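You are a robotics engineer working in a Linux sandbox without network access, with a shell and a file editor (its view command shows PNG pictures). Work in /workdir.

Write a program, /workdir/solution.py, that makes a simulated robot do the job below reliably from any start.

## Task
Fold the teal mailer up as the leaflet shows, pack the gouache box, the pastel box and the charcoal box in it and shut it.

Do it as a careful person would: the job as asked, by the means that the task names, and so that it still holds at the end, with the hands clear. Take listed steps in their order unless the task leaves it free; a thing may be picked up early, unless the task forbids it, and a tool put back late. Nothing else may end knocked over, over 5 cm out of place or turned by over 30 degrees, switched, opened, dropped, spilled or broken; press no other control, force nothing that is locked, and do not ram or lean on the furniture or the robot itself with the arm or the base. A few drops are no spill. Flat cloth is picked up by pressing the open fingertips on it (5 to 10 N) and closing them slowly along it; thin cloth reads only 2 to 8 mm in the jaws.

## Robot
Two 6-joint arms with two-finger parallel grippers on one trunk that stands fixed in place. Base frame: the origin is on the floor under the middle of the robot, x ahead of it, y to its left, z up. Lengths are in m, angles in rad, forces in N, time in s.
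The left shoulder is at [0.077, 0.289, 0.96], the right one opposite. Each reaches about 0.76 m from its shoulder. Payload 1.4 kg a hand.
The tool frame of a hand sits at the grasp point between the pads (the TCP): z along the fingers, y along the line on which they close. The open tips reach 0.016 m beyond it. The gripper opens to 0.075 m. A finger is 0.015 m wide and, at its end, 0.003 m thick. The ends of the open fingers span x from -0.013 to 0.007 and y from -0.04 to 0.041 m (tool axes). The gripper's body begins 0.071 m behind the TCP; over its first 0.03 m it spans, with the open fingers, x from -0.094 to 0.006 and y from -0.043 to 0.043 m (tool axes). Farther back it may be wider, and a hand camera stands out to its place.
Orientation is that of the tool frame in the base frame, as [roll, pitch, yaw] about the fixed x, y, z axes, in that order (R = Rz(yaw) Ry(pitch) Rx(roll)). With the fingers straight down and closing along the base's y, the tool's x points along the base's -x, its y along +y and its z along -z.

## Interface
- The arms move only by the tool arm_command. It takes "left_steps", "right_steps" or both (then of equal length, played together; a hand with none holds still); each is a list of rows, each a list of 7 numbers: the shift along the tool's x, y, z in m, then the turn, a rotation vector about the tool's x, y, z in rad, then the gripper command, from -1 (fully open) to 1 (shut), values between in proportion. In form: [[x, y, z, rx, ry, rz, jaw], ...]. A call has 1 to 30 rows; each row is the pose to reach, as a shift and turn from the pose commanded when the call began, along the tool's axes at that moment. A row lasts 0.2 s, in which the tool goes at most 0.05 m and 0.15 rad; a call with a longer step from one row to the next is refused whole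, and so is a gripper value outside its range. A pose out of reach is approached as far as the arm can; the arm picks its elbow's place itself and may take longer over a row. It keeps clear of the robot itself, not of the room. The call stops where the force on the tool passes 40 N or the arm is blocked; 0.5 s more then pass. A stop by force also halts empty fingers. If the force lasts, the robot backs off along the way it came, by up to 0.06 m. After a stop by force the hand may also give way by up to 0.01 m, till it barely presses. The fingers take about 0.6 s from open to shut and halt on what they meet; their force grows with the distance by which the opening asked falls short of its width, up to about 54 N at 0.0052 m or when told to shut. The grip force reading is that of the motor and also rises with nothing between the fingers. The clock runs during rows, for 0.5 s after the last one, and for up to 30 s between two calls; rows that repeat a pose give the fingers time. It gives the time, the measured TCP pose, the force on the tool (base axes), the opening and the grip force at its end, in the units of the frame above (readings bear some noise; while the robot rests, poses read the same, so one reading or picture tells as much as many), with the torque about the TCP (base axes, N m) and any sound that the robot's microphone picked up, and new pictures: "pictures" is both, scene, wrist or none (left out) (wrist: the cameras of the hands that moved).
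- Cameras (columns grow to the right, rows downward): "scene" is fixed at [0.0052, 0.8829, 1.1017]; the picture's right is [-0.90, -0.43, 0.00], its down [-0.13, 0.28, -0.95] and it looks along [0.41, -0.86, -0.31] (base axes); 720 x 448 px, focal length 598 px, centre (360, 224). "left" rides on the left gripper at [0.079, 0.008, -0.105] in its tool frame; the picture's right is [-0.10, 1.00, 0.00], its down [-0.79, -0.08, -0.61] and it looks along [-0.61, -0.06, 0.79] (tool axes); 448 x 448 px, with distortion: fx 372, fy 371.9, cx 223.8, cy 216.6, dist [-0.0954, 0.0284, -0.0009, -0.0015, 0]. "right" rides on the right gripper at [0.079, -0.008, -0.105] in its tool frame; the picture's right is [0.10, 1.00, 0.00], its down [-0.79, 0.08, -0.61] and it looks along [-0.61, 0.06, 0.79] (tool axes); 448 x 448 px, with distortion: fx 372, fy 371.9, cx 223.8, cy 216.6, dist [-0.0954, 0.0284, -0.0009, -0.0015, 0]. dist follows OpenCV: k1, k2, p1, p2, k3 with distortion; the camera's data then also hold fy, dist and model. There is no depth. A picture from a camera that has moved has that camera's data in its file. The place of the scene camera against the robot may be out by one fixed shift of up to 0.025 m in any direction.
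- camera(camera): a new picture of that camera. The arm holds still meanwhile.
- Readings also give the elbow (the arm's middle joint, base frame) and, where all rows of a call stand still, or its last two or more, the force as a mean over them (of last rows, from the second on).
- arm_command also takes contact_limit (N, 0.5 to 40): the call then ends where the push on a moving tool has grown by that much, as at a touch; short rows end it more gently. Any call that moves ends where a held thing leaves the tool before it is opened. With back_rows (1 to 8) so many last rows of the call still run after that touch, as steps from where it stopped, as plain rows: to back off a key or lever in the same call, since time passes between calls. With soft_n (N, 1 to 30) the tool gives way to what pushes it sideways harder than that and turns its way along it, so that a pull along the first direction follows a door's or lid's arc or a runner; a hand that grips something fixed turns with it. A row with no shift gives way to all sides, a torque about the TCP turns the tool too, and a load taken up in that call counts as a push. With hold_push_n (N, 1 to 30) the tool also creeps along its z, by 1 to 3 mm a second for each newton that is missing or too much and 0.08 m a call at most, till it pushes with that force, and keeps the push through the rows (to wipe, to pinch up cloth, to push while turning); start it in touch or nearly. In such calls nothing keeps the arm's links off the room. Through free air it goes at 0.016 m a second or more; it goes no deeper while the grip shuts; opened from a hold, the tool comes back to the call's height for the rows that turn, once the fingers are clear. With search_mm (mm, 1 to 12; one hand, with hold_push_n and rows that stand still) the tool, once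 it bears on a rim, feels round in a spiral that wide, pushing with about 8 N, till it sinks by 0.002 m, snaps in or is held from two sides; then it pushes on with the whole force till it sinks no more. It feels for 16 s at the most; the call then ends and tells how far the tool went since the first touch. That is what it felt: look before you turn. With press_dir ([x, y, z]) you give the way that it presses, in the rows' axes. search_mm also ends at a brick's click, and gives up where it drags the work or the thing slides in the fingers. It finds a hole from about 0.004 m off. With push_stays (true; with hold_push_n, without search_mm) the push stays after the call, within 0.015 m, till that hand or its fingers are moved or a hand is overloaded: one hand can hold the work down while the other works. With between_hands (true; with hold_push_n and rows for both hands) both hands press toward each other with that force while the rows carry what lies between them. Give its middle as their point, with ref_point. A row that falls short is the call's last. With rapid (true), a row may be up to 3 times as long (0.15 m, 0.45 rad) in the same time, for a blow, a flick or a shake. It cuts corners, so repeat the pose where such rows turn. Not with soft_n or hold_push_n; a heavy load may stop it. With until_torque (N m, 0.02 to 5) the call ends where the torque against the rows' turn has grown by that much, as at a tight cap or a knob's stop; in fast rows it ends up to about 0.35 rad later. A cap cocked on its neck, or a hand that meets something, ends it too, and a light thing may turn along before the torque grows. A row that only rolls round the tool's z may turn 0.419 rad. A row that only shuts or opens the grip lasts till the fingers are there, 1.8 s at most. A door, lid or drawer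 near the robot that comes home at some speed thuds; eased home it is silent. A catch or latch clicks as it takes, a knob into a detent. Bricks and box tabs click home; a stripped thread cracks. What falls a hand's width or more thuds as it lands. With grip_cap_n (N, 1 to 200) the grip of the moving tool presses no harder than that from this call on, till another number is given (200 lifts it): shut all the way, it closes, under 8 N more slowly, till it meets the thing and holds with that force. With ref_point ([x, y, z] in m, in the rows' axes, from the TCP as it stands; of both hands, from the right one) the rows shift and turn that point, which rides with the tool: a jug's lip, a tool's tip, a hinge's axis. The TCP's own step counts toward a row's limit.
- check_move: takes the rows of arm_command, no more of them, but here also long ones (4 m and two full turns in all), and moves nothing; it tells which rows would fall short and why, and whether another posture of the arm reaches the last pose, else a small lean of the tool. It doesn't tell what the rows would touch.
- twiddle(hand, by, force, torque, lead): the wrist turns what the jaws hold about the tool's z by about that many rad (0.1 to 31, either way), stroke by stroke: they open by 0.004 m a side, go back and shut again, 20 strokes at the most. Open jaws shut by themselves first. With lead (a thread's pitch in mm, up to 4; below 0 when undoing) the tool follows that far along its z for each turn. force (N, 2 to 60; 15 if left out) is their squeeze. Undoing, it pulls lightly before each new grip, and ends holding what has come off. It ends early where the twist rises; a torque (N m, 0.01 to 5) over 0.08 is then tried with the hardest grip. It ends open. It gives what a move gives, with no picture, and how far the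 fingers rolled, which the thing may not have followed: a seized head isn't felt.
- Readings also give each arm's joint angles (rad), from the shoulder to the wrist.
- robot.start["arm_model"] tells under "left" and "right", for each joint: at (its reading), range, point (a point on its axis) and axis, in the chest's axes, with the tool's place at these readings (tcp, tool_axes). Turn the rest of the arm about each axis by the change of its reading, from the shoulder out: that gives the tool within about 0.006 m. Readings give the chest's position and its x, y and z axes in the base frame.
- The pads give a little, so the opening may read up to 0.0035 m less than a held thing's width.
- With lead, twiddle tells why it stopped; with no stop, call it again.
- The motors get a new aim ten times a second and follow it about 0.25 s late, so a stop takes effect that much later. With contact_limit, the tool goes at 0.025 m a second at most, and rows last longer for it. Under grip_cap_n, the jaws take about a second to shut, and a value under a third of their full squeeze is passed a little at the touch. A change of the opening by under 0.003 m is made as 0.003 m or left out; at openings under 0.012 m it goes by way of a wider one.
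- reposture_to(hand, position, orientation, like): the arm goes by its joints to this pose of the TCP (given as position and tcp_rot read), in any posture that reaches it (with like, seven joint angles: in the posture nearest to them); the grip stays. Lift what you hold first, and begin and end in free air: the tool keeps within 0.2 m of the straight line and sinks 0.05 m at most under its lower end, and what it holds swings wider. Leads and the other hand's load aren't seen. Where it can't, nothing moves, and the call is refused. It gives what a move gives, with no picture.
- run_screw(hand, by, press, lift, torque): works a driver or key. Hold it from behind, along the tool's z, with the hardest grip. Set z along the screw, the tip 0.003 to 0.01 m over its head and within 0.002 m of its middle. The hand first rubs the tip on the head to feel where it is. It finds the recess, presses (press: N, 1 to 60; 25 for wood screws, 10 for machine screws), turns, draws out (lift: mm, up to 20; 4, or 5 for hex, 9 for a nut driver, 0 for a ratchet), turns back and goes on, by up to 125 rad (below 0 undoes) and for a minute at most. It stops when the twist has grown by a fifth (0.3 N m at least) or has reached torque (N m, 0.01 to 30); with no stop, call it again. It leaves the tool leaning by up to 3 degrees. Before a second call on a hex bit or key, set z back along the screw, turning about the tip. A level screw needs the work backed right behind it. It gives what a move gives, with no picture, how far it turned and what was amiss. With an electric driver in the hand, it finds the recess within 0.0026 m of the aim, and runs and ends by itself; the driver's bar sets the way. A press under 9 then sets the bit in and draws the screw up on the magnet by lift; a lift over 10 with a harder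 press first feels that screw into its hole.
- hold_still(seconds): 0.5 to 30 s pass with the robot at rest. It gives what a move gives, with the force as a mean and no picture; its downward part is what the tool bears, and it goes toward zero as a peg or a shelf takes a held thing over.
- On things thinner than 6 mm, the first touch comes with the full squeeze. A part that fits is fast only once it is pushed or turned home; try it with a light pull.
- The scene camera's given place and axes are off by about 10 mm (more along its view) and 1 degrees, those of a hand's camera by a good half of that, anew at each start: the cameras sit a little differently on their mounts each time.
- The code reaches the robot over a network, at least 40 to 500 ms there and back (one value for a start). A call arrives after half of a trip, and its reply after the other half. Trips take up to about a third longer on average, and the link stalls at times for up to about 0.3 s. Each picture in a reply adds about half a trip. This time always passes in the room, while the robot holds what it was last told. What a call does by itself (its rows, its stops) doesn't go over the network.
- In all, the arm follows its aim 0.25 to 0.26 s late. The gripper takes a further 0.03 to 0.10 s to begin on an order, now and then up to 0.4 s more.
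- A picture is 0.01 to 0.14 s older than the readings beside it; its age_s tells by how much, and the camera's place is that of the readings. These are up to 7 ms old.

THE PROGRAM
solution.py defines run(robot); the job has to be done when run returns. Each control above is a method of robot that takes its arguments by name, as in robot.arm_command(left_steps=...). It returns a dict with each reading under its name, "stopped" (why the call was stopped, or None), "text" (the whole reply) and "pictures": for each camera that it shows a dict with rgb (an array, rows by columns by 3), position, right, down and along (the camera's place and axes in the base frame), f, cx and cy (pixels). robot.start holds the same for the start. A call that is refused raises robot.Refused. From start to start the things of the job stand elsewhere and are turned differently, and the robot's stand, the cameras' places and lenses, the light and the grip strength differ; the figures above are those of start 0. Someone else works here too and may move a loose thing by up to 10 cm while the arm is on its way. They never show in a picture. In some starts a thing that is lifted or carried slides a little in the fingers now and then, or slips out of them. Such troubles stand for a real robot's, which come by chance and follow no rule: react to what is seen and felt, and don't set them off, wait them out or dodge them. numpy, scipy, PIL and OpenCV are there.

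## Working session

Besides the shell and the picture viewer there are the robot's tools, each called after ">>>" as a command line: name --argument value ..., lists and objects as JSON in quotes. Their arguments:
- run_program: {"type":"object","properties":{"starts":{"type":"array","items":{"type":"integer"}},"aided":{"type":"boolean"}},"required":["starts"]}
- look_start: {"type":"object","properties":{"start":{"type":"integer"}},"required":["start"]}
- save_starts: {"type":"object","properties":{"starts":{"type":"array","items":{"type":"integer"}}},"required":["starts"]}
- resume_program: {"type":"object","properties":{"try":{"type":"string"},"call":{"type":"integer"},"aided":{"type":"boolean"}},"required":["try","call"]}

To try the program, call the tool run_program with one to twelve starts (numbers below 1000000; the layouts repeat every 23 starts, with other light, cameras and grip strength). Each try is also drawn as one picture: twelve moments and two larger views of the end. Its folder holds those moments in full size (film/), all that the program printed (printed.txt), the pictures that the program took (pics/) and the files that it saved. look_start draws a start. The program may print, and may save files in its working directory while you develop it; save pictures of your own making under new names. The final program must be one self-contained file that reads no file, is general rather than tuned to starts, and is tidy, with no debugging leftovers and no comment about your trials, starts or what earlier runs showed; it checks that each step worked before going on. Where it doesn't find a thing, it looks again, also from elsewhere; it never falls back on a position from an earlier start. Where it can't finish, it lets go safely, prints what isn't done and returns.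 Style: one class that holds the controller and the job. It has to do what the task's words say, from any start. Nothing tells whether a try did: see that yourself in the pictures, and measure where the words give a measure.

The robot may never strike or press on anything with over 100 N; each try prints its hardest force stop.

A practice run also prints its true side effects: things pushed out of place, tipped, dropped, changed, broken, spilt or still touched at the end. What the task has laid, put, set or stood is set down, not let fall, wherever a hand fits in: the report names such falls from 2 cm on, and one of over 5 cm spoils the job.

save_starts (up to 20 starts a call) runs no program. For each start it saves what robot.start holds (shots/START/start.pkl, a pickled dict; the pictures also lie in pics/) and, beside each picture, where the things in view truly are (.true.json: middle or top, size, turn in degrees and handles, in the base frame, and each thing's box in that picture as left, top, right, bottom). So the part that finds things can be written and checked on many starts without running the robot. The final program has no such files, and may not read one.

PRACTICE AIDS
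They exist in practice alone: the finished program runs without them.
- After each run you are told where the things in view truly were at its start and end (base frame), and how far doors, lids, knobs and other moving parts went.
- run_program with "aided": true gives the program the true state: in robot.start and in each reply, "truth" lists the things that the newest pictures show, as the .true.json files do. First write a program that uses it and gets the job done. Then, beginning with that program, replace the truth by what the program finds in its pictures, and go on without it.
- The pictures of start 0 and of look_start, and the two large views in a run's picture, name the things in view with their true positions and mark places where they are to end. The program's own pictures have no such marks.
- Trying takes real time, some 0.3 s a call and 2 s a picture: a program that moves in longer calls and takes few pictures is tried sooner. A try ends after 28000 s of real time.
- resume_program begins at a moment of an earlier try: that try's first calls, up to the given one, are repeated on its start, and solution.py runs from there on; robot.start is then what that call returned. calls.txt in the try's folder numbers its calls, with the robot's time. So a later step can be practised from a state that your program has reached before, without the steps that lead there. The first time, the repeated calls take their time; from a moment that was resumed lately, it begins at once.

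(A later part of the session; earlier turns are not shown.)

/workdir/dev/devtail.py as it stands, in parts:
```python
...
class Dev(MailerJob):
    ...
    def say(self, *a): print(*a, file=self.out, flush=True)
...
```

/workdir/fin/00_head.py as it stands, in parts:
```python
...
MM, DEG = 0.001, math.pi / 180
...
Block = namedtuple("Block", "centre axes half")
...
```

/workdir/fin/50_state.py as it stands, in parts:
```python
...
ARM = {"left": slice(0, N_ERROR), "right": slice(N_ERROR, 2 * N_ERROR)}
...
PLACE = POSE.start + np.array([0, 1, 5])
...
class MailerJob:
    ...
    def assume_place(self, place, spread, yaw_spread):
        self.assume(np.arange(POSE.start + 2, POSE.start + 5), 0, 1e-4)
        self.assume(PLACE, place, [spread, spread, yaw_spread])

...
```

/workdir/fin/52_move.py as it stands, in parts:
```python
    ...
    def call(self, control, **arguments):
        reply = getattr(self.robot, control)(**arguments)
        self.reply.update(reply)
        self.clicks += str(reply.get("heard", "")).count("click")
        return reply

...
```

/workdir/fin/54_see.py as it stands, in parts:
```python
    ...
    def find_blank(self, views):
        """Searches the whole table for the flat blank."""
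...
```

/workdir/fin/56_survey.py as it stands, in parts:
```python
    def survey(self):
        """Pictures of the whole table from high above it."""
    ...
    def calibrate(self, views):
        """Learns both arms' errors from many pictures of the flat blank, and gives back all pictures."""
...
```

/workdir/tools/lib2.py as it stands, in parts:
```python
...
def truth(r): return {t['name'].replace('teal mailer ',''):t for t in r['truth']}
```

View /workdir/view/a.png

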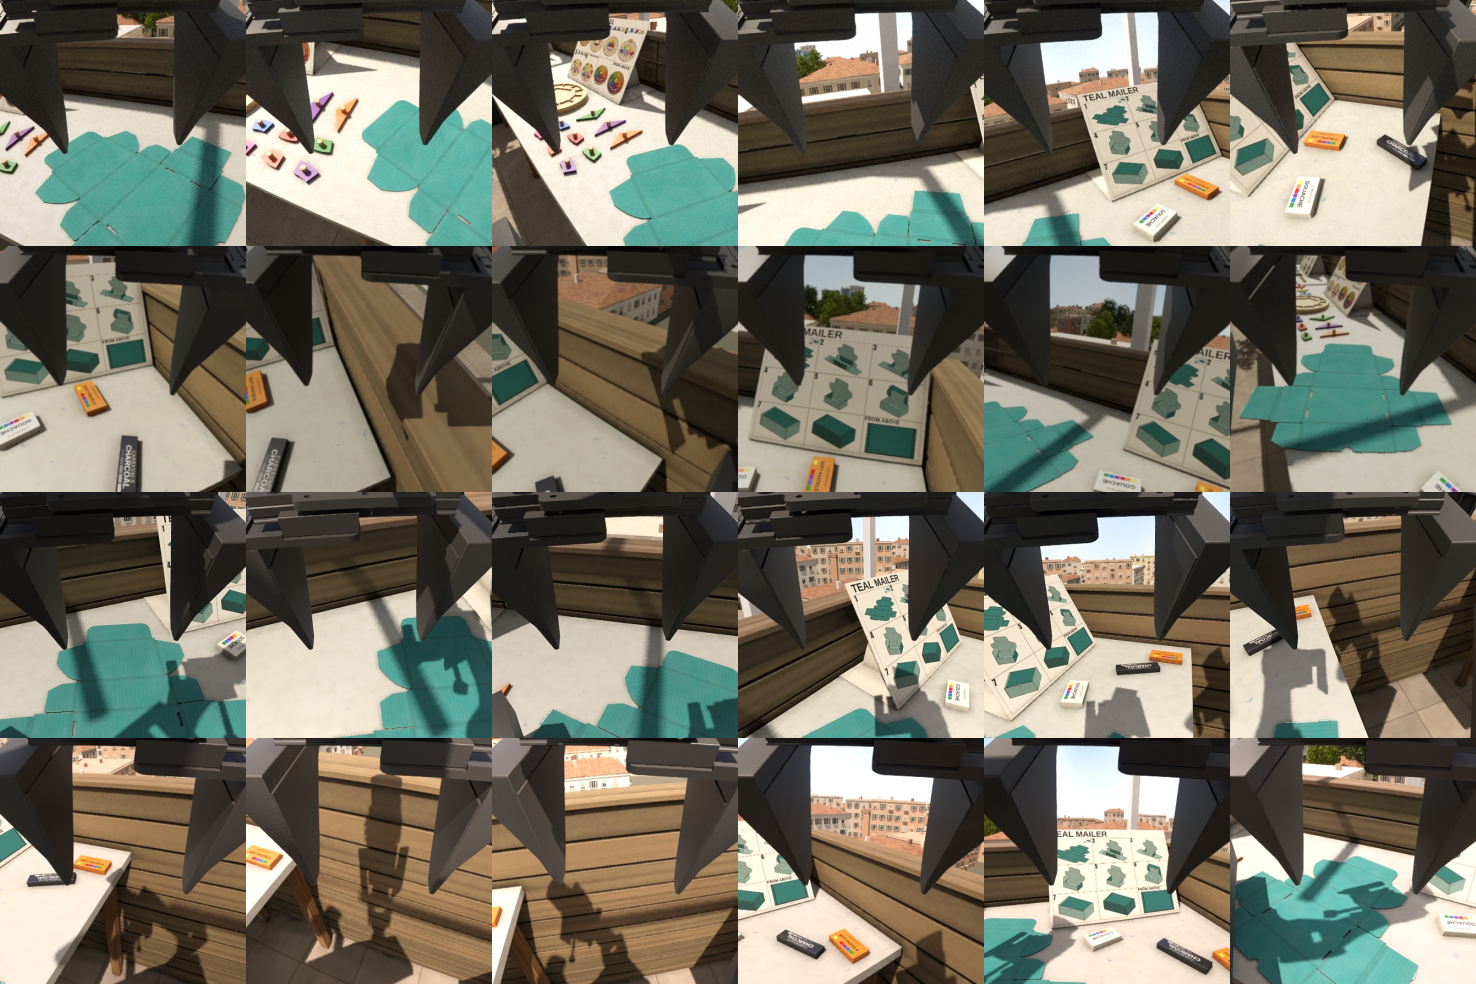

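```bash
cd /workdir && cat > dev/f1.py <<'E'
def exp(c):
    views = c.survey(); place, score = c.find_blank(views); t = c.truth['teal mailer']
    c.say('blank', place[:2] - t['centre'][:2], place[2] / DEG - t['yaw'], score)
    c.assume_place(place, .02, .08)
    c.room = {'far': Block(np.array([1.03, 0, .8]), np.eye(3), np.array([.5, 1, .22])), 'side': Block(np.array([.5, -.9, .75]), np.eye(3), np.array([1, .52, .2]))}
    c.calibrate(views); c.say('cal', c.x[PLACE][:2] - t['centre'][:2], c.x[PLACE][2] / DEG - t['yaw'], c.x[ARM['left']][-6:], c.x[ARM['right']][-6:])
    c.call('camera', camera='scene')
E
./mk2 dev/f1.py
```

```text
(no output)
```

>>> run_program --starts '[0,1,5,9,10,11,15,16,17,18,19,21]' --aided true

```text
start 0: the program ran to its end; ended at 75 s after 68 calls; force stops 0; side effects: none; picture: runs/056_start0/film.png
truly, at the start (base frame, m): teal mailer middle [0.401, 0.204, 0.742], turned -21.0 degrees; gouache box middle [0.476, -0.061, 0.748], turned 106.0 degrees; teal mailer inside top [0.403, 0.208, 0.743], turned -21.0 degrees; pastel box middle [0.519, -0.226, 0.748], turned -174.0 degrees; charcoal box middle [0.324, -0.243, 0.748], turned 154.0 degrees; teal mailer front wall middle [0.368, 0.118, 0.742], turned to -0.0 degrees (shut 90.0, open 0.0); teal mailer left front ear middle [0.255, 0.163, 0.742], turned to -0.0 degrees (shut 90.0, open 0.0); teal mailer left outer wall middle [0.278, 0.252, 0.742], turned to -0.1 degrees (shut 90.0, open 0.0); teal mailer left wall top middle [0.244, 0.265, 0.742], turned to -0.0 degrees (shut 90.0, open 0.0); teal mailer right front ear middle [0.482, 0.075, 0.742], turned to -0.0 degrees (shut 90.0, open 0.0); teal mailer left inner wall middle [0.21, 0.278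, 0.741], turned to -0.0 degrees (shut 90.0, open 0.0); teal mailer back wall middle [0.435, 0.29, 0.742], turned to -0.1 degrees (shut 90.0, open 0.0); teal mailer right outer wall middle [0.524, 0.156, 0.742], turned to -0.0 degrees (shut 90.0, open 0.0); teal mailer left back ear middle [0.321, 0.333, 0.742], turned to -0.0 degrees (shut 90.0, open 0.0); teal mailer right wall top middle [0.559, 0.143, 0.742], turned to -0.0 degrees (shut 90.0, open 0.0); teal mailer right back ear middle [0.547, 0.245, 0.742], turned to -0.0 degrees (shut 90.0, open 0.0)
truly, at the end (base frame, m): teal mailer middle [0.401, 0.204, 0.742], turned -21.0 degrees; gouache box middle [0.476, -0.061, 0.748], turned 106.0 degrees; teal mailer inside top [0.403, 0.208, 0.743], turned -21.0 degrees; pastel box middle [0.519, -0.226, 0.748], turned -174.0 degrees; charcoal box middle [0.324, -0.243, 0.748], turned 154.0 degrees; teal mailer front wall middle [0.368, 0.118, 0.742], turned to -0.0 degrees (shut 90.0, open 0.0); teal mailer back wall middle [0.435, 0.29, 0.742], turned to -0.1 degrees (shut 90.0, open 0.0); teal mailer right outer wall middle [0.524, 0.156, 0.742], turned to -0.0 degrees (shut 90.0, open 0.0); teal mailer right front ear middle [0.482, 0.075, 0.742], turned to -0.0 degrees (shut 90.0, open 0.0); teal mailer right back ear middle [0.547, 0.245, 0.742], turned to -0.0 degrees (shut 90.0, open 0.0); teal mailer right wall top middle [0.559, 0.143, 0.742], turned to -0.0 degrees (shut 90.0, open 0.0); teal mailer left outer wall middle [0.278, 0.252, 0.742], turned to -0.1 degrees (shut 90.0, open 0.0); teal mailer left front ear middle [0.255, 0.163, 0.742], turned to -0.0 degrees (shut 90.0, open 0.0); teal mailer left back ear middle [0.321, 0.333, 0.742],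 turned to -0.0 degrees (shut 90.0, open 0.0); teal mailer right inner wall middle [0.593, 0.13, 0.742], turned to -0.0 degrees (shut 90.0, open 0.0); teal mailer lid middle [0.467, 0.375, 0.742], turned to -0.0 degrees (shut 90.0, open 0.0)
truly, parts that move: teal mailer front wall turns from 90 (shut) to 0 (open) degrees: -0 at the start, -0 to -0 on the way, -0 at the end; teal mailer left front ear turns from 90 (shut) to 0 (open) degrees: -0 at the start, -0 to -0 on the way, -0 at the end; teal mailer left outer wall turns from 90 (shut) to 0 (open) degrees: -0.1 at the start, -0.1 to -0.1 on the way, -0.1 at the end; teal mailer left wall top turns from 90 (shut) to 0 (open) degrees: -0 at the start, -0 to -0 on the way, -0 at the end; teal mailer right front ear turns from 90 (shut) to 0 (open) degrees: -0 at the start, -0 to -0 on the way, -0 at the end; teal mailer left inner wall turns from 90 (shut) to 0 (open) degrees: -0 at the start, -0 to -0 on the way, -0 at the end; teal mailer back wall turns from 90 (shut) to 0 (open) degrees: -0.1 at the start, -0.1 to -0.1 on the way, -0.1 at the end; teal mailer right outer wall turns from 90 (shut) to 0 (open) degrees: -0 at the start, -0 to -0 on the way, -0 at the end

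start 1: the program ran to its end; ended at 90 s after 69 calls; force stops 0; side effects: none; picture: runs/056_start1/film.png
truly, at the start (base frame, m): teal mailer middle [0.419, 0.068, 0.741], turned -85.0 degrees; gouache box middle [0.509, -0.245, 0.748], turned -118.0 degrees; teal mailer inside top [0.423, 0.069, 0.743], turned -85.0 degrees; pastel box middle [0.284, -0.202, 0.748], turned 100.0 degrees; charcoal box middle [0.386, -0.265, 0.748], turned -82.0 degrees; teal mailer front wall middle [0.328, 0.06, 0.741], turned to 0.0 degrees (shut 90.0, open 0.0); teal mailer right inner wall middle [0.439, -0.136, 0.741], turned to 0.0 degrees (shut 90.0, open 0.0); teal mailer right front ear middle [0.34, -0.061, 0.741], turned to -0.0 degrees (shut 90.0, open 0.0); teal mailer right wall top middle [0.435, -0.1, 0.741], turned to 0.0 degrees (shut 90.0, open 0.0); teal mailer left front ear middle [0.317, 0.18, 0.741], turned to -0.0 degrees (shut 90.0, open 0.0); teal mailer right outer wall middle [0.432, -0.063, 0.741], turned to -0.0 degrees (shut 90.0, open 0.0); teal mailer left outer wall middle [0.407, 0.2, 0.741], turned to -0.0 degrees (shut 90.0, open 0.0); teal mailer right back ear middle [0.522, -0.044, 0.741], turned to 0.0 degrees (shut 90.0, open 0.0); teal mailer left wall top middle [0.404, 0.236, 0.741], turned to 0.0 degrees (shut 90.0, open 0.0); teal mailer back wall middle [0.512, 0.077, 0.741], turned to -0.0 degrees (shut 90.0, open 0.0); leaflet middle [0.694, -0.328, 0.873], turned -90.0 degrees
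truly, at the end (base frame, m): teal mailer middle [0.419, 0.068, 0.741], turned -85.0 degrees; gouache box middle [0.509, -0.245, 0.748], turned -118.0 degrees; teal mailer inside top [0.423, 0.069, 0.743], turned -85.0 degrees; pastel box middle [0.284, -0.202, 0.748], turned 100.0 degrees; charcoal box middle [0.386, -0.265, 0.748], turned -82.0 degrees; teal mailer back wall middle [0.512, 0.077, 0.741], turned to -0.0 degrees (shut 90.0, open 0.0); teal mailer front wall middle [0.328, 0.06, 0.741], turned to 0.0 degrees (shut 90.0, open 0.0); teal mailer right outer wall middle [0.432, -0.063, 0.741], turned to -0.0 degrees (shut 90.0, open 0.0); teal mailer right back ear middle [0.522, -0.044, 0.741], turned to 0.0 degrees (shut 90.0, open 0.0); teal mailer left outer wall middle [0.407, 0.2, 0.741], turned to -0.0 degrees (shut 90.0, open 0.0); teal mailer left back ear middle [0.499, 0.198, 0.741], turned to 0.0 degrees (shut 90.0, open 0.0); teal mailer right front ear middle [0.34, -0.061, 0.741], turned to -0.0 degrees (shut 90.0, open 0.0); teal mailer right wall top middle [0.435, -0.1, 0.741], turned to 0.0 degrees (shut 90.0, open 0.0); teal mailer lid middle [0.602, 0.085, 0.741], turned to -0.0 degrees (shut 90.0, open 0.0); teal mailer left front ear middle [0.317, 0.18, 0.741], turned to -0.0 degrees (shut 90.0, open 0.0); teal mailer left wall top middle [0.404, 0.236, 0.741], turned to 0.0 degrees (shut 90.0, open 0.0)
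truly, parts that move: teal mailer front wall turns from 90 (shut) to 0 (open) degrees: 0 at the start, 0 to 0 on the way, 0 at the end; teal mailer right inner wall turns from 90 (shut) to 0 (open) degrees: 0 at the start, 0 to 0 on the way, 0 at the end; teal mailer right front ear turns from 90 (shut) to 0 (open) degrees: -0 at the start, -0 to -0 on the way, -0 at the end; teal mailer right wall top turns from 90 (shut) to 0 (open) degrees: 0 at the start, 0 to 0 on the way, 0 at the end; teal mailer left front ear turns from 90 (shut) to 0 (open) degrees: -0 at the start, -0 to -0 on the way, -0 at the end; teal mailer right outer wall turns from 90 (shut) to 0 (open) degrees: -0 at the start, -0 to -0 on the way, -0 at the end; teal mailer left outer wall turns from 90 (shut) to 0 (open) degrees: -0 at the start, -0 to -0 on the way, -0 at the end; teal mailer right back ear turns from 90 (shut) to 0 (open) degrees: 0 at the start, 0 to 0 on the way, 0 at the end

start 5: the program ran to its end; ended at 86 s after 70 calls; force stops 0; side effects: none; picture: runs/056_start5/film.png
truly, at the start (base frame, m): teal mailer middle [0.29, 0.204, 0.742], turned -60.0 degrees; gouache box middle [0.594, 0.059, 0.748], turned 150.0 degrees; teal mailer inside top [0.294, 0.206, 0.743], turned -60.0 degrees; pastel box middle [0.639, -0.252, 0.748], turned -135.0 degrees; charcoal box middle [0.624, -0.135, 0.748], turned 69.0 degrees; teal mailer back wall middle [0.37, 0.25, 0.742], turned to 0.0 degrees (shut 90.0, open 0.0); teal mailer right back ear middle [0.43, 0.144, 0.742], turned to -0.0 degrees (shut 90.0, open 0.0); teal mailer right outer wall middle [0.356, 0.09, 0.742], turned to 0.0 degrees (shut 90.0, open 0.0); teal mailer front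 wall middle [0.21, 0.158, 0.742], turned to -0.0 degrees (shut 90.0, open 0.0); teal mailer left back ear middle [0.309, 0.355, 0.742], turned to -0.0 degrees (shut 90.0, open 0.0); teal mailer lid middle [0.449, 0.296, 0.742], turned to -0.0 degrees (shut 90.0, open 0.0); teal mailer left outer wall middle [0.224, 0.319, 0.742], turned to 0.0 degrees (shut 90.0, open 0.0); teal mailer right wall top middle [0.374, 0.058, 0.742], turned to -0.0 degrees (shut 90.0, open 0.0); teal mailer right front ear middle [0.272, 0.054, 0.742], turned to -0.0 degrees (shut 90.0, open 0.0); teal mailer right lid wing middle [0.505, 0.199, 0.742], turned to -0.0 degrees (shut 90.0, open 0.0); teal mailer left wall top middle [0.206, 0.35, 0.742], turned to -0.0 degrees (shut 90.0, open 0.0)
truly, at the end (base frame, m): teal mailer middle [0.29, 0.204, 0.742], turned -60.0 degrees; gouache box middle [0.594, 0.059, 0.748], turned 150.0 degrees; teal mailer inside top [0.294, 0.206, 0.743], turned -60.0 degrees; pastel box middle [0.639, -0.252, 0.748], turned -135.0 degrees; charcoal box middle [0.624, -0.135, 0.748], turned 69.0 degrees; teal mailer right outer wall middle [0.356, 0.09, 0.742], turned to 0.0 degrees (shut 90.0, open 0.0); teal mailer right front ear middle [0.272, 0.054, 0.742], turned to -0.0 degrees (shut 90.0, open 0.0); teal mailer right wall top middle [0.374, 0.058, 0.742], turned to -0.0 degrees (shut 90.0, open 0.0); teal mailer right inner wall middle [0.392, 0.026, 0.742], turned to -0.0 degrees (shut 90.0, open 0.0); teal mailer right back ear middle [0.43, 0.144, 0.742], turned to -0.0 degrees (shut 90.0, open 0.0); teal mailer front wall middle [0.21, 0.158, 0.742], turned to -0.0 degrees (shut 90.0, open 0.0); teal mailer back wall middle [0.37, 0.25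, 0.742], turned to 0.0 degrees (shut 90.0, open 0.0); teal mailer right lid wing middle [0.505, 0.199, 0.742], turned to -0.0 degrees (shut 90.0, open 0.0); teal mailer left front ear middle [0.151, 0.264, 0.742], turned to -0.0 degrees (shut 90.0, open 0.0); teal mailer lid middle [0.449, 0.296, 0.742], turned to -0.0 degrees (shut 90.0, open 0.0); teal mailer left outer wall middle [0.224, 0.319, 0.742], turned to 0.0 degrees (shut 90.0, open 0.0)
truly, parts that move: teal mailer back wall turns from 90 (shut) to 0 (open) degrees: 0 at the start, 0 to 0 on the way, 0 at the end; teal mailer right back ear turns from 90 (shut) to 0 (open) degrees: -0 at the start, -0 to -0 on the way, -0 at the end; teal mailer right outer wall turns from 90 (shut) to 0 (open) degrees: 0 at the start, 0 to 0 on the way, 0 at the end; teal mailer front wall turns from 90 (shut) to 0 (open) degrees: -0 at the start, -0 to -0 on the way, -0 at the end; teal mailer left back ear turns from 90 (shut) to 0 (open) degrees: -0 at the start, -0 to -0 on the way, -0 at the end; teal mailer lid turns from 90 (shut) to 0 (open) degrees: -0 at the start, -0 to -0 on the way, -0 at the end; teal mailer left outer wall turns from 90 (shut) to 0 (open) degrees: 0 at the start, 0 to 0 on the way, 0 at the end; teal mailer right wall top turns from 90 (shut) to 0 (open) degrees: -0 at the start, -0 to -0 on the way, -0 at the end

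start 9: the program ran to its end; ended at 83 s after 67 calls; force stops 0; side effects: none; picture: runs/056_start9/film.png
truly, at the start (base frame, m): teal mailer middle [0.356, 0.16, 0.742], turned -84.0 degrees; gouache box middle [0.43, -0.187, 0.748], turned -92.0 degrees; teal mailer inside top [0.36, 0.16, 0.743], turned -84.0 degrees; pastel box middle [0.299, -0.192, 0.748], turned 59.0 degrees; charcoal box middle [0.424, -0.336, 0.748], turned 176.0 degrees; teal mailer right front ear middle [0.278, 0.03, 0.742], turned to -0.0 degrees (shut 90.0, open 0.0); teal mailer right inner wall middle [0.378, -0.044, 0.742], turned to -0.0 degrees (shut 90.0, open 0.0); teal mailer front wall middle [0.265, 0.15, 0.742], turned to -0.0 degrees (shut 90.0, open 0.0); teal mailer right outer wall middle [0.37, 0.029, 0.742], turned to 0.0 degrees (shut 90.0, open 0.0); teal mailer right wall top middle [0.374, -0.008, 0.742], turned to -0.0 degrees (shut 90.0, open 0.0); teal mailer right back ear middle [0.46, 0.049, 0.742], turned to -0.0 degrees (shut 90.0, open 0.0); teal mailer left front ear middle [0.253, 0.271, 0.742], turned to -0.0 degrees (shut 90.0, open 0.0); teal mailer back wall middle [0.448, 0.169, 0.742], turned to 0.0 degrees (shut 90.0, open 0.0); teal mailer left outer wall middle [0.343, 0.291, 0.742], turned to 0.0 degrees (shut 90.0, open 0.0); leaflet middle [0.684, -0.189, 0.873], turned -91.0 degrees; teal mailer left wall top middle [0.339, 0.328, 0.742], turned to -0.0 degrees (shut 90.0, open 0.0)
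truly, at the end (base frame, m): teal mailer middle [0.356, 0.16, 0.742], turned -84.0 degrees; gouache box middle [0.43, -0.187, 0.748], turned -92.0 degrees; teal mailer inside top [0.36, 0.16, 0.743], turned -84.0 degrees; pastel box middle [0.299, -0.192, 0.748], turned 59.0 degrees; charcoal box middle [0.424, -0.336, 0.748], turned 176.0 degrees; teal mailer right wall top middle [0.374, -0.008, 0.742], turned to -0.0 degrees (shut 90.0, open 0.0); teal mailer right outer wall middle [0.37, 0.029, 0.742], turned to 0.0 degrees (shut 90.0, open 0.0); teal mailer right inner wall middle [0.378, -0.044, 0.742], turned to -0.0 degrees (shut 90.0, open 0.0); teal mailer right back ear middle [0.46, 0.049, 0.742], turned to -0.0 degrees (shut 90.0, open 0.0); teal mailer right front ear middle [0.278, 0.03, 0.742], turned to -0.0 degrees (shut 90.0, open 0.0); teal mailer right lid wing middle [0.551, 0.068, 0.742], turned to -0.0 degrees (shut 90.0, open 0.0); teal mailer back wall middle [0.448, 0.169, 0.742], turned to 0.0 degrees (shut 90.0, open 0.0); teal mailer front wall middle [0.265, 0.15, 0.742], turned to -0.0 degrees (shut 90.0, open 0.0); teal mailer lid middle [0.539, 0.179, 0.742], turned to -0.0 degrees (shut 90.0, open 0.0); teal mailer left back ear middle [0.434, 0.29, 0.742], turned to -0.0 degrees (shut 90.0, open 0.0); teal mailer left outer wall middle [0.343, 0.291, 0.742], turned to 0.0 degrees (shut 90.0, open 0.0)
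truly, parts that move: teal mailer right front ear turns from 90 (shut) to 0 (open) degrees: -0 at the start, -0 to -0 on the way, -0 at the end; teal mailer right inner wall turns from 90 (shut) to 0 (open) degrees: -0 at the start, -0 to -0 on the way, -0 at the end; teal mailer front wall turns from 90 (shut) to 0 (open) degrees: -0 at the start, -0 to -0 on the way, -0 at the end; teal mailer right outer wall turns from 90 (shut) to 0 (open) degrees: 0 at the start, 0 to 0 on the way, 0 at the end; teal mailer right wall top turns from 90 (shut) to 0 (open) degrees: -0 at the start, -0 to -0 on the way, -0 at the end; teal mailer right back ear turns from 90 (shut) to 0 (open) degrees: -0 at the start, -0 to -0 on the way, -0 at the end; teal mailer left front ear turns from 90 (shut) to 0 (open) degrees: -0 at the start, -0 to -0 on the way, -0 at the end; teal mailer back wall turns from 90 (shut) to 0 (open) degrees: 0 at the start, 0 to 0 on the way, 0 at the end

start 10: the program ran to its end; ended at 97 s after 70 calls; force stops 0; side effects: none; picture: runs/056_start10/film.png
truly, at the start (base frame, m): teal mailer middle [0.301, 0.126, 0.742], turned -23.0 degrees; gouache box middle [0.662, -0.037, 0.748], turned 129.0 degrees; teal mailer inside top [0.302, 0.13, 0.743], turned -23.0 degrees; pastel box middle [0.489, -0.151, 0.748], turned 118.0 degrees; charcoal box middle [0.578, -0.074, 0.748], turned -34.0 degrees; teal mailer right front ear middle [0.377, -0.005, 0.742], turned to -0.0 degrees (shut 90.0, open 0.0); teal mailer back wall middle [0.336, 0.211, 0.742], turned to 0.0 degrees (shut 90.0, open 0.0); teal mailer front wall middle [0.265, 0.041, 0.742], turned to -0.0 degrees (shut 90.0, open 0.0); teal mailer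 right outer wall middle [0.422, 0.075, 0.742], turned to 0.0 degrees (shut 90.0, open 0.0); teal mailer left outer wall middle [0.179, 0.177, 0.742], turned to 0.0 degrees (shut 90.0, open 0.0); teal mailer right back ear middle [0.448, 0.163, 0.742], turned to -0.0 degrees (shut 90.0, open 0.0); teal mailer left back ear middle [0.224, 0.257, 0.742], turned to -0.0 degrees (shut 90.0, open 0.0); teal mailer left front ear middle [0.153, 0.089, 0.742], turned to -0.0 degrees (shut 90.0, open 0.0); teal mailer right wall top middle [0.456, 0.061, 0.742], turned to -0.0 degrees (shut 90.0, open 0.0); teal mailer left wall top middle [0.145, 0.191, 0.742], turned to -0.0 degrees (shut 90.0, open 0.0); teal mailer lid middle [0.372, 0.295, 0.742], turned to -0.0 degrees (shut 90.0, open 0.0)
truly, at the end (base frame, m): teal mailer middle [0.301, 0.126, 0.742], turned -23.0 degrees; gouache box middle [0.662, -0.037, 0.748], turned 129.0 degrees; teal mailer inside top [0.302, 0.13, 0.743], turned -23.0 degrees; pastel box middle [0.489, -0.151, 0.748], turned 118.0 degrees; charcoal box middle [0.578, -0.074, 0.748], turned -34.0 degrees; teal mailer front wall middle [0.265, 0.041, 0.742], turned to -0.0 degrees (shut 90.0, open 0.0); teal mailer back wall middle [0.336, 0.211, 0.742], turned to 0.0 degrees (shut 90.0, open 0.0); teal mailer right outer wall middle [0.422, 0.075, 0.742], turned to 0.0 degrees (shut 90.0, open 0.0); teal mailer right front ear middle [0.377, -0.005, 0.742], turned to -0.0 degrees (shut 90.0, open 0.0); teal mailer right back ear middle [0.448, 0.163, 0.742], turned to -0.0 degrees (shut 90.0, open 0.0); teal mailer right wall top middle [0.456, 0.061, 0.742], turned to -0.0 degrees (shut 90.0, open 0.0); teal mailer left outer wall middle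 [0.179, 0.177, 0.742], turned to 0.0 degrees (shut 90.0, open 0.0); teal mailer left front ear middle [0.153, 0.089, 0.742], turned to -0.0 degrees (shut 90.0, open 0.0); teal mailer left back ear middle [0.224, 0.257, 0.742], turned to -0.0 degrees (shut 90.0, open 0.0); teal mailer right inner wall middle [0.49, 0.046, 0.742], turned to -0.0 degrees (shut 90.0, open 0.0); teal mailer lid middle [0.372, 0.295, 0.742], turned to -0.0 degrees (shut 90.0, open 0.0)
truly, parts that move: teal mailer right front ear turns from 90 (shut) to 0 (open) degrees: -0 at the start, -0 to -0 on the way, -0 at the end; teal mailer back wall turns from 90 (shut) to 0 (open) degrees: 0 at the start, 0 to 0 on the way, 0 at the end; teal mailer front wall turns from 90 (shut) to 0 (open) degrees: -0 at the start, -0 to -0 on the way, -0 at the end; teal mailer right outer wall turns from 90 (shut) to 0 (open) degrees: 0 at the start, 0 to 0 on the way, 0 at the end; teal mailer left outer wall turns from 90 (shut) to 0 (open) degrees: 0 at the start, 0 to 0 on the way, 0 at the end; teal mailer right back ear turns from 90 (shut) to 0 (open) degrees: -0 at the start, -0 to -0 on the way, -0 at the end; teal mailer left back ear turns from 90 (shut) to 0 (open) degrees: -0 at the start, -0 to -0 on the way, -0 at the end; teal mailer left front ear turns from 90 (shut) to 0 (open) degrees: -0 at the start, -0 to -0 on the way, -0 at the end

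start 11: the program ran to its end; ended at 84 s after 68 calls; force stops 0; side effects: none; picture: runs/056_start11/film.png
truly, at the start (base frame, m): teal mailer middle [0.435, 0.226, 0.742], turned 28.0 degrees; gouache box middle [0.45, -0.08, 0.748], turned 154.0 degrees; teal mailer inside top [0.433, 0.23, 0.743], turned 28.0 degrees; pastel box middle [0.521, -0.289, 0.748], turned -74.0 degrees; charcoal box middle [0.405, -0.253, 0.748], turned -25.0 degrees; teal mailer left wall top middle [0.286, 0.146, 0.742], turned to -0.0 degrees (shut 90.0, open 0.0); teal mailer left outer wall middle [0.319, 0.164, 0.742], turned to -0.0 degrees (shut 90.0, open 0.0); teal mailer left front ear middle [0.371, 0.089, 0.742], turned to -0.0 degrees (shut 90.0, open 0.0); teal mailer left inner wall middle [0.254, 0.129, 0.741], turned to -0.0 degrees (shut 90.0, open 0.0); teal mailer left back ear middle [0.285, 0.249, 0.742], turned to -0.0 degrees (shut 90.0, open 0.0); teal mailer front wall middle [0.479, 0.145, 0.742], turned to -0.0 degrees (shut 90.0, open 0.0); teal mailer back wall middle [0.391, 0.308, 0.742], turned to -0.0 degrees (shut 90.0, open 0.0); teal mailer left lid wing middle [0.249, 0.335, 0.742], turned to -0.0 degrees (shut 90.0, open 0.0); teal mailer lid middle [0.348, 0.388, 0.742], turned to -0.0 degrees (shut 90.0, open 0.0); teal mailer right front ear middle [0.585, 0.204, 0.742], turned to -0.0 degrees (shut 90.0, open 0.0); teal mailer right outer wall middle [0.551, 0.289, 0.742], turned to 0.0 degrees (shut 90.0, open 0.0)
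truly, at the end (base frame, m): teal mailer middle [0.435, 0.226, 0.742], turned 28.0 degrees; gouache box middle [0.45, -0.08, 0.748], turned 154.0 degrees; teal mailer inside top [0.433, 0.23, 0.743], turned 28.0 degrees; pastel box middle [0.521, -0.289, 0.748], turned -74.0 degrees; charcoal box middle [0.405, -0.253, 0.748], turned -25.0 degrees; teal mailer left outer wall middle [0.319, 0.164, 0.742], turned to -0.0 degrees (shut 90.0, open 0.0); teal mailer left back ear middle [0.285, 0.249, 0.742], turned to -0.0 degrees (shut 90.0, open 0.0); teal mailer left wall top middle [0.286, 0.146, 0.742], turned to -0.0 degrees (shut 90.0, open 0.0); teal mailer left inner wall middle [0.254, 0.129, 0.741], turned to -0.0 degrees (shut 90.0, open 0.0); teal mailer back wall middle [0.391, 0.308, 0.742], turned to -0.0 degrees (shut 90.0, open 0.0); teal mailer left front ear middle [0.371, 0.089, 0.742], turned to -0.0 degrees (shut 90.0, open 0.0); teal mailer left lid wing middle [0.249, 0.335, 0.742], turned to -0.0 degrees (shut 90.0, open 0.0); teal mailer front wall middle [0.479, 0.145, 0.742], turned to -0.0 degrees (shut 90.0, open 0.0); teal mailer lid middle [0.348, 0.388, 0.742], turned to -0.0 degrees (shut 90.0, open 0.0); teal mailer right back ear middle [0.498, 0.364, 0.742], turned to -0.0 degrees (shut 90.0, open 0.0); teal mailer right outer wall middle [0.551, 0.289, 0.742], turned to 0.0 degrees (shut 90.0, open 0.0)
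truly, parts that move: teal mailer left wall top turns from 90 (shut) to 0 (open) degrees: -0 at the start, -0 to -0 on the way, -0 at the end; teal mailer left outer wall turns from 90 (shut) to 0 (open) degrees: -0 at the start, -0 to -0 on the way, -0 at the end; teal mailer left front ear turns from 90 (shut) to 0 (open) degrees: -0 at the start, -0 to -0 on the way, -0 at the end; teal mailer left inner wall turns from 90 (shut) to 0 (open) degrees: -0 at the start, -0 to -0 on the way, -0 at the end; teal mailer left back ear turns from 90 (shut) to 0 (open) degrees: -0 at the start, -0 to -0 on the way, -0 at the end; teal mailer front wall turns from 90 (shut) to 0 (open) degrees: -0 at the start, -0 to -0 on the way, -0 at the end; teal mailer back wall turns from 90 (shut) to 0 (open) degrees: -0 at the start, -0 to -0 on the way, -0 at the end; teal mailer left lid wing turns from 90 (shut) to 0 (open) degrees: -0 at the start, -0 to -0 on the way, -0 at the end

start 15: the program ran to its end; ended at 88 s after 70 calls; force stops 0; side effects: none; picture: runs/056_start15/film.png
truly, at the start (base frame, m): teal mailer middle [0.327, 0.127, 0.741], turned -24.0 degrees; gouache box middle [0.72, -0.096, 0.748], turned 29.0 degrees; teal mailer inside top [0.328, 0.13, 0.743], turned -24.0 degrees; pastel box middle [0.565, -0.22, 0.748], turned -52.0 degrees; charcoal box middle [0.579, -0.085, 0.748], turned 129.0 degrees; teal mailer front wall middle [0.29, 0.042, 0.741], turned to 0.0 degrees (shut 90.0, open 0.0); teal mailer back wall middle [0.364, 0.212, 0.741], turned to -0.0 degrees (shut 90.0, open 0.0); teal mailer left outer wall middle [0.206, 0.18, 0.741], turned to -0.0 degrees (shut 90.0, open 0.0); teal mailer right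 outer wall middle [0.448, 0.074, 0.741], turned to -0.0 degrees (shut 90.0, open 0.0); teal mailer left front ear middle [0.179, 0.092, 0.741], turned to -0.0 degrees (shut 90.0, open 0.0); teal mailer right front ear middle [0.401, -0.005, 0.741], turned to -0.0 degrees (shut 90.0, open 0.0); teal mailer left back ear middle [0.252, 0.259, 0.741], turned to 0.0 degrees (shut 90.0, open 0.0); teal mailer right back ear middle [0.474, 0.162, 0.741], turned to 0.0 degrees (shut 90.0, open 0.0); teal mailer left wall top middle [0.172, 0.195, 0.741], turned to 0.0 degrees (shut 90.0, open 0.0); teal mailer right wall top middle [0.481, 0.059, 0.741], turned to 0.0 degrees (shut 90.0, open 0.0); teal mailer lid middle [0.4, 0.295, 0.741], turned to -0.0 degrees (shut 90.0, open 0.0)
truly, at the end (base frame, m): teal mailer middle [0.327, 0.127, 0.741], turned -24.0 degrees; gouache box middle [0.72, -0.096, 0.748], turned 29.0 degrees; teal mailer inside top [0.328, 0.13, 0.743], turned -24.0 degrees; pastel box middle [0.565, -0.22, 0.748], turned -52.0 degrees; charcoal box middle [0.579, -0.085, 0.748], turned 129.0 degrees; teal mailer front wall middle [0.29, 0.042, 0.741], turned to 0.0 degrees (shut 90.0, open 0.0); teal mailer back wall middle [0.364, 0.212, 0.741], turned to -0.0 degrees (shut 90.0, open 0.0); teal mailer right outer wall middle [0.448, 0.074, 0.741], turned to -0.0 degrees (shut 90.0, open 0.0); teal mailer right front ear middle [0.401, -0.005, 0.741], turned to -0.0 degrees (shut 90.0, open 0.0); teal mailer right back ear middle [0.474, 0.162, 0.741], turned to 0.0 degrees (shut 90.0, open 0.0); teal mailer right wall top middle [0.481, 0.059, 0.741], turned to 0.0 degrees (shut 90.0, open 0.0); teal mailer left outer wall middle [0.206,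 0.18, 0.741], turned to -0.0 degrees (shut 90.0, open 0.0); teal mailer left front ear middle [0.179, 0.092, 0.741], turned to -0.0 degrees (shut 90.0, open 0.0); teal mailer left back ear middle [0.252, 0.259, 0.741], turned to 0.0 degrees (shut 90.0, open 0.0); teal mailer right inner wall middle [0.515, 0.045, 0.741], turned to 0.0 degrees (shut 90.0, open 0.0); teal mailer left wall top middle [0.172, 0.195, 0.741], turned to 0.0 degrees (shut 90.0, open 0.0)
truly, parts that move: teal mailer front wall turns from 90 (shut) to 0 (open) degrees: 0 at the start, 0 to 0 on the way, 0 at the end; teal mailer back wall turns from 90 (shut) to 0 (open) degrees: -0 at the start, -0 to -0 on the way, -0 at the end; teal mailer left outer wall turns from 90 (shut) to 0 (open) degrees: -0 at the start, -0 to -0 on the way, -0 at the end; teal mailer right outer wall turns from 90 (shut) to 0 (open) degrees: -0 at the start, -0 to -0 on the way, -0 at the end; teal mailer left front ear turns from 90 (shut) to 0 (open) degrees: -0 at the start, -0 to -0 on the way, -0 at the end; teal mailer right front ear turns from 90 (shut) to 0 (open) degrees: -0 at the start, -0 to -0 on the way, -0 at the end; teal mailer left back ear turns from 90 (shut) to 0 (open) degrees: 0 at the start, 0 to 0 on the way, 0 at the end; teal mailer right back ear turns from 90 (shut) to 0 (open) degrees: 0 at the start, 0 to 0 on the way, 0 at the end

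start 16: the program ran to its end; ended at 88 s after 69 calls; force stops 0; side effects: none; picture: runs/056_start16/film.png
truly, at the start (base frame, m): teal mailer middle [0.503, 0.145, 0.742], turned 5.0 degrees; gouache box middle [0.501, -0.251, 0.748], turned 27.0 degrees; teal mailer inside top [0.503, 0.149, 0.743], turned 5.0 degrees; pastel box middle [0.488, -0.138, 0.748], turned -131.0 degrees; charcoal box middle [0.306, -0.217, 0.748], turned -103.0 degrees; teal mailer left inner wall middle [0.299, 0.126, 0.742], turned to -0.0 degrees (shut 90.0, open 0.0); teal mailer left wall top middle [0.335, 0.129, 0.742], turned to -0.0 degrees (shut 90.0, open 0.0); teal mailer left outer wall middle [0.372, 0.133, 0.742], turned to 0.0 degrees (shut 90.0, open 0.0); teal mailer left front ear middle [0.391, 0.043, 0.742], turned to -0.0 degrees (shut 90.0, open 0.0); teal mailer left back ear middle [0.374, 0.224, 0.742], turned to -0.0 degrees (shut 90.0, open 0.0); teal mailer left lid wing middle [0.375, 0.318, 0.742], turned to -0.0 degrees (shut 90.0, open 0.0); teal mailer front wall middle [0.512, 0.053, 0.742], turned to -0.0 degrees (shut 90.0, open 0.0); teal mailer back wall middle [0.494, 0.237, 0.742], turned to 0.0 degrees (shut 90.0, open 0.0); teal mailer lid middle [0.486, 0.328, 0.742], turned to -0.0 degrees (shut 90.0, open 0.0); teal mailer right outer wall middle [0.634, 0.157, 0.742], turned to 0.0 degrees (shut 90.0, open 0.0); teal mailer right front ear middle [0.632, 0.065, 0.742], turned to -0.0 degrees (shut 90.0, open 0.0)
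truly, at the end (base frame, m): teal mailer middle [0.503, 0.145, 0.742], turned 5.0 degrees; gouache box middle [0.501, -0.251, 0.748], turned 27.0 degrees; teal mailer inside top [0.503, 0.149, 0.743], turned 5.0 degrees; pastel box middle [0.488, -0.138, 0.748], turned -131.0 degrees; charcoal box middle [0.306, -0.217, 0.748], turned -103.0 degrees; teal mailer left outer wall middle [0.372, 0.133, 0.742], turned to 0.0 degrees (shut 90.0, open 0.0); teal mailer left wall top middle [0.335, 0.129, 0.742], turned to -0.0 degrees (shut 90.0, open 0.0); teal mailer left front ear middle [0.391, 0.043, 0.742], turned to -0.0 degrees (shut 90.0, open 0.0); teal mailer left inner wall middle [0.299, 0.126, 0.742], turned to -0.0 degrees (shut 90.0, open 0.0); teal mailer left back ear middle [0.374, 0.224, 0.742], turned to -0.0 degrees (shut 90.0, open 0.0); teal mailer front wall middle [0.512, 0.053, 0.742], turned to -0.0 degrees (shut 90.0, open 0.0); teal mailer back wall middle [0.494, 0.237, 0.742], turned to 0.0 degrees (shut 90.0, open 0.0); teal mailer left lid wing middle [0.375, 0.318, 0.742], turned to -0.0 degrees (shut 90.0, open 0.0); teal mailer lid middle [0.486, 0.328, 0.742], turned to -0.0 degrees (shut 90.0, open 0.0); teal mailer right front ear middle [0.632, 0.065, 0.742], turned to -0.0 degrees (shut 90.0, open 0.0); teal mailer right outer wall middle [0.634, 0.157, 0.742], turned to 0.0 degrees (shut 90.0, open 0.0)
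truly, parts that move: teal mailer left inner wall turns from 90 (shut) to 0 (open) degrees: -0 at the start, -0 to -0 on the way, -0 at the end; teal mailer left wall top turns from 90 (shut) to 0 (open) degrees: -0 at the start, -0 to -0 on the way, -0 at the end; teal mailer left outer wall turns from 90 (shut) to 0 (open) degrees: 0 at the start, 0 to 0 on the way, 0 at the end; teal mailer left front ear turns from 90 (shut) to 0 (open) degrees: -0 at the start, -0 to -0 on the way, -0 at the end; teal mailer left back ear turns from 90 (shut) to 0 (open) degrees: -0 at the start, -0 to -0 on the way, -0 at the end; teal mailer left lid wing turns from 90 (shut) to 0 (open) degrees: -0 at the start, -0 to -0 on the way, -0 at the end; teal mailer front wall turns from 90 (shut) to 0 (open) degrees: -0 at the start, -0 to -0 on the way, -0 at the end; teal mailer back wall turns from 90 (shut) to 0 (open) degrees: 0 at the start, 0 to 0 on the way, 0 at the end

start 17: the program ran to its end; ended at 92 s after 70 calls; force stops 0; side effects: none; picture: runs/056_start17/film.png
truly, at the start (base frame, m): teal mailer middle [0.431, -0.035, 0.742], turned -56.0 degrees; gouache box middle [0.548, -0.27, 0.751], turned 109.0 degrees; teal mailer inside top [0.434, -0.032, 0.743], turned -56.0 degrees; pastel box middle [0.363, -0.328, 0.748], turned 59.0 degrees; charcoal box middle [0.461, -0.34, 0.748], turned -101.0 degrees; teal mailer left front ear middle [0.287, 0.015, 0.741], turned to 0.0 degrees (shut 90.0, open 0.0); teal mailer left outer wall middle [0.357, 0.075, 0.742], turned to -0.0 degrees (shut 90.0, open 0.0); teal mailer left wall top middle [0.337, 0.106, 0.742], turned to -0.0 degrees (shut 90.0, open 0.0); teal mailer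 left inner wall middle [0.316, 0.136, 0.742], turned to -0.0 degrees (shut 90.0, open 0.0); teal mailer front wall middle [0.354, -0.086, 0.741], turned to 0.0 degrees (shut 90.0, open 0.0); teal mailer left back ear middle [0.439, 0.117, 0.742], turned to 0.0 degrees (shut 90.0, open 0.0); teal mailer right front ear middle [0.423, -0.186, 0.741], turned to -0.0 degrees (shut 90.0, open 0.0); teal mailer back wall middle [0.508, 0.017, 0.742], turned to -0.0 degrees (shut 90.0, open 0.0); teal mailer right inner wall middle [0.545, -0.205, 0.741], turned to -0.0 degrees (shut 90.0, open 0.0); teal mailer right wall top middle [0.525, -0.175, 0.742], turned to -0.0 degrees (shut 90.0, open 0.0); teal mailer right outer wall middle [0.504, -0.144, 0.742], turned to 0.0 degrees (shut 90.0, open 0.0)
truly, at the end (base frame, m): teal mailer middle [0.431, -0.035, 0.742], turned -56.0 degrees; gouache box middle [0.548, -0.27, 0.751], turned 109.0 degrees; teal mailer inside top [0.434, -0.032, 0.743], turned -56.0 degrees; pastel box middle [0.363, -0.328, 0.748], turned 59.0 degrees; charcoal box middle [0.461, -0.34, 0.748], turned -101.0 degrees; teal mailer left front ear middle [0.287, 0.015, 0.741], turned to 0.0 degrees (shut 90.0, open 0.0); teal mailer front wall middle [0.354, -0.086, 0.741], turned to 0.0 degrees (shut 90.0, open 0.0); teal mailer left outer wall middle [0.357, 0.075, 0.742], turned to -0.0 degrees (shut 90.0, open 0.0); teal mailer left wall top middle [0.337, 0.106, 0.742], turned to -0.0 degrees (shut 90.0, open 0.0); teal mailer left inner wall middle [0.316, 0.136, 0.742], turned to -0.0 degrees (shut 90.0, open 0.0); teal mailer left back ear middle [0.439, 0.117, 0.742], turned to 0.0 degrees (shut 90.0, open 0.0); teal mailer back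 wall middle [0.508, 0.017, 0.742], turned to -0.0 degrees (shut 90.0, open 0.0); teal mailer right front ear middle [0.423, -0.186, 0.741], turned to -0.0 degrees (shut 90.0, open 0.0); teal mailer right outer wall middle [0.504, -0.144, 0.742], turned to 0.0 degrees (shut 90.0, open 0.0); teal mailer right back ear middle [0.574, -0.085, 0.742], turned to -0.0 degrees (shut 90.0, open 0.0); teal mailer right wall top middle [0.525, -0.175, 0.742], turned to -0.0 degrees (shut 90.0, open 0.0)
truly, parts that move: teal mailer left front ear turns from 90 (shut) to 0 (open) degrees: 0 at the start, 0 to 0 on the way, 0 at the end; teal mailer left outer wall turns from 90 (shut) to 0 (open) degrees: -0 at the start, -0 to -0 on the way, -0 at the end; teal mailer left wall top turns from 90 (shut) to 0 (open) degrees: -0 at the start, -0 to -0 on the way, -0 at the end; teal mailer left inner wall turns from 90 (shut) to 0 (open) degrees: -0 at the start, -0 to -0 on the way, -0 at the end; teal mailer front wall turns from 90 (shut) to 0 (open) degrees: 0 at the start, 0 to 0 on the way, 0 at the end; teal mailer left back ear turns from 90 (shut) to 0 (open) degrees: 0 at the start, 0 to 0 on the way, 0 at the end; teal mailer right front ear turns from 90 (shut) to 0 (open) degrees: -0 at the start, -0 to -0 on the way, -0 at the end; teal mailer back wall turns from 90 (shut) to 0 (open) degrees: -0 at the start, -0 to -0 on the way, -0 at the end

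start 18: the program ran to its end; ended at 81 s after 69 calls; force stops 0; side effects: none; picture: runs/056_start18/film.png
truly, at the start (base frame, m): teal mailer middle [0.328, 0.04, 0.741], turned -63.0 degrees; gouache box middle [0.447, -0.325, 0.748], turned -38.0 degrees; teal mailer inside top [0.332, 0.042, 0.743], turned -63.0 degrees; pastel box middle [0.322, -0.321, 0.748], turned 6.0 degrees; charcoal box middle [0.405, -0.192, 0.751], turned 28.0 degrees; teal mailer front wall middle [0.246, -0.001, 0.741], turned to 0.0 degrees (shut 90.0, open 0.0); teal mailer right front ear middle [0.301, -0.109, 0.741], turned to -0.0 degrees (shut 90.0, open 0.0); teal mailer right inner wall middle [0.42, -0.144, 0.741], turned to -0.0 degrees (shut 90.0, open 0.0); teal mailer left front ear middle [0.192, 0.108, 0.741], turned to -0.0 degrees (shut 90.0, open 0.0); teal mailer right wall top middle [0.404, -0.111, 0.742], turned to -0.0 degrees (shut 90.0, open 0.0); teal mailer left outer wall middle [0.269, 0.158, 0.741], turned to -0.0 degrees (shut 90.0, open 0.0); teal mailer right outer wall middle [0.387, -0.078, 0.742], turned to 0.0 degrees (shut 90.0, open 0.0); teal mailer back wall middle [0.411, 0.081, 0.741], turned to -0.0 degrees (shut 90.0, open 0.0); teal mailer left wall top middle [0.253, 0.191, 0.741], turned to 0.0 degrees (shut 90.0, open 0.0); teal mailer left back ear middle [0.355, 0.189, 0.741], turned to 0.0 degrees (shut 90.0, open 0.0); teal mailer left inner wall middle [0.236, 0.223, 0.741], turned to 0.0 degrees (shut 90.0, open 0.0)
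truly, at the end (base frame, m): teal mailer middle [0.328, 0.04, 0.741], turned -63.0 degrees; gouache box middle [0.447, -0.325, 0.748], turned -38.0 degrees; teal mailer inside top [0.332, 0.042, 0.743], turned -63.0 degrees; pastel box middle [0.322, -0.321, 0.748], turned 6.0 degrees; charcoal box middle [0.405, -0.192, 0.751], turned 28.0 degrees; teal mailer right front ear middle [0.301, -0.109, 0.741], turned to -0.0 degrees (shut 90.0, open 0.0); teal mailer front wall middle [0.246, -0.001, 0.741], turned to 0.0 degrees (shut 90.0, open 0.0); teal mailer right outer wall middle [0.387, -0.078, 0.742], turned to 0.0 degrees (shut 90.0, open 0.0); teal mailer right wall top middle [0.404, -0.111, 0.742], turned to -0.0 degrees (shut 90.0, open 0.0); teal mailer right inner wall middle [0.42, -0.144, 0.741], turned to -0.0 degrees (shut 90.0, open 0.0); teal mailer right back ear middle [0.464, -0.028, 0.741], turned to -0.0 degrees (shut 90.0, open 0.0); teal mailer back wall middle [0.411, 0.081, 0.741], turned to -0.0 degrees (shut 90.0, open 0.0); teal mailer left front ear middle [0.192, 0.108, 0.741], turned to -0.0 degrees (shut 90.0, open 0.0); teal mailer left outer wall middle [0.269, 0.158, 0.741], turned to -0.0 degrees (shut 90.0, open 0.0); teal mailer left wall top middle [0.253, 0.191, 0.741], turned to 0.0 degrees (shut 90.0, open 0.0); teal mailer left back ear middle [0.355, 0.189, 0.741], turned to 0.0 degrees (shut 90.0, open 0.0)
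truly, parts that move: teal mailer front wall turns from 90 (shut) to 0 (open) degrees: 0 at the start, 0 to 0 on the way, 0 at the end; teal mailer right front ear turns from 90 (shut) to 0 (open) degrees: -0 at the start, -0 to -0 on the way, -0 at the end; teal mailer right inner wall turns from 90 (shut) to 0 (open) degrees: -0 at the start, -0 to -0 on the way, -0 at the end; teal mailer left front ear turns from 90 (shut) to 0 (open) degrees: -0 at the start, -0 to -0 on the way, -0 at the end; teal mailer right wall top turns from 90 (shut) to 0 (open) degrees: -0 at the start, -0 to -0 on the way, -0 at the end; teal mailer left outer wall turns from 90 (shut) to 0 (open) degrees: -0 at the start, -0 to -0 on the way, -0 at the end; teal mailer right outer wall turns from 90 (shut) to 0 (open) degrees: 0 at the start, 0 to 0 on the way, 0 at the end; teal mailer back wall turns from 90 (shut) to 0 (open) degrees: -0 at the start, -0 to -0 on the way, -0 at the end

start 19: the program ran to its end; ended at 72 s after 68 calls; force stops 0; side effects: none; picture: runs/056_start19/film.png
truly, at the start (base frame, m): teal mailer middle [0.511, 0.183, 0.742], turned 13.0 degrees; gouache box middle [0.581, -0.092, 0.748], turned 20.0 degrees; teal mailer inside top [0.51, 0.187, 0.743], turned 13.0 degrees; pastel box middle [0.38, -0.047, 0.748], turned -86.0 degrees; charcoal box middle [0.497, -0.236, 0.748], turned -81.0 degrees; teal mailer left inner wall middle [0.311, 0.137, 0.742], turned to -0.0 degrees (shut 90.0, open 0.0); teal mailer left wall top middle [0.346, 0.145, 0.742], turned to -0.0 degrees (shut 90.0, open 0.0); teal mailer left outer wall middle [0.382, 0.154, 0.742], turned to 0.0 degrees (shut 90.0, open 0.0); teal mailer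 left back ear middle [0.372, 0.245, 0.742], turned to -0.0 degrees (shut 90.0, open 0.0); teal mailer left front ear middle [0.413, 0.067, 0.742], turned to -0.0 degrees (shut 90.0, open 0.0); teal mailer left lid wing middle [0.361, 0.337, 0.742], turned to -0.0 degrees (shut 90.0, open 0.0); teal mailer back wall middle [0.49, 0.273, 0.742], turned to 0.0 degrees (shut 90.0, open 0.0); teal mailer front wall middle [0.531, 0.093, 0.742], turned to -0.0 degrees (shut 90.0, open 0.0); teal mailer lid middle [0.47, 0.362, 0.742], turned to -0.0 degrees (shut 90.0, open 0.0); teal mailer tuck flap middle [0.451, 0.447, 0.742], turned to 0.0 degrees (shut 90.0, open 0.0); teal mailer right back ear middle [0.609, 0.299, 0.742], turned to -0.0 degrees (shut 90.0, open 0.0)
truly, at the end (base frame, m): teal mailer middle [0.511, 0.183, 0.742], turned 13.0 degrees; gouache box middle [0.581, -0.092, 0.748], turned 20.0 degrees; teal mailer inside top [0.51, 0.187, 0.743], turned 13.0 degrees; pastel box middle [0.38, -0.047, 0.748], turned -86.0 degrees; charcoal box middle [0.497, -0.236, 0.748], turned -81.0 degrees; teal mailer left outer wall middle [0.382, 0.154, 0.742], turned to 0.0 degrees (shut 90.0, open 0.0); teal mailer left wall top middle [0.346, 0.145, 0.742], turned to -0.0 degrees (shut 90.0, open 0.0); teal mailer left inner wall middle [0.311, 0.137, 0.742], turned to -0.0 degrees (shut 90.0, open 0.0); teal mailer left back ear middle [0.372, 0.245, 0.742], turned to -0.0 degrees (shut 90.0, open 0.0); teal mailer left front ear middle [0.413, 0.067, 0.742], turned to -0.0 degrees (shut 90.0, open 0.0); teal mailer back wall middle [0.49, 0.273, 0.742], turned to 0.0 degrees (shut 90.0, open 0.0); teal mailer front wall middle [0.531, 0.093, 0.742],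 turned to -0.0 degrees (shut 90.0, open 0.0); teal mailer left lid wing middle [0.361, 0.337, 0.742], turned to -0.0 degrees (shut 90.0, open 0.0); teal mailer lid middle [0.47, 0.362, 0.742], turned to -0.0 degrees (shut 90.0, open 0.0); teal mailer right outer wall middle [0.639, 0.212, 0.742], turned to 0.0 degrees (shut 90.0, open 0.0); teal mailer right back ear middle [0.609, 0.299, 0.742], turned to -0.0 degrees (shut 90.0, open 0.0)
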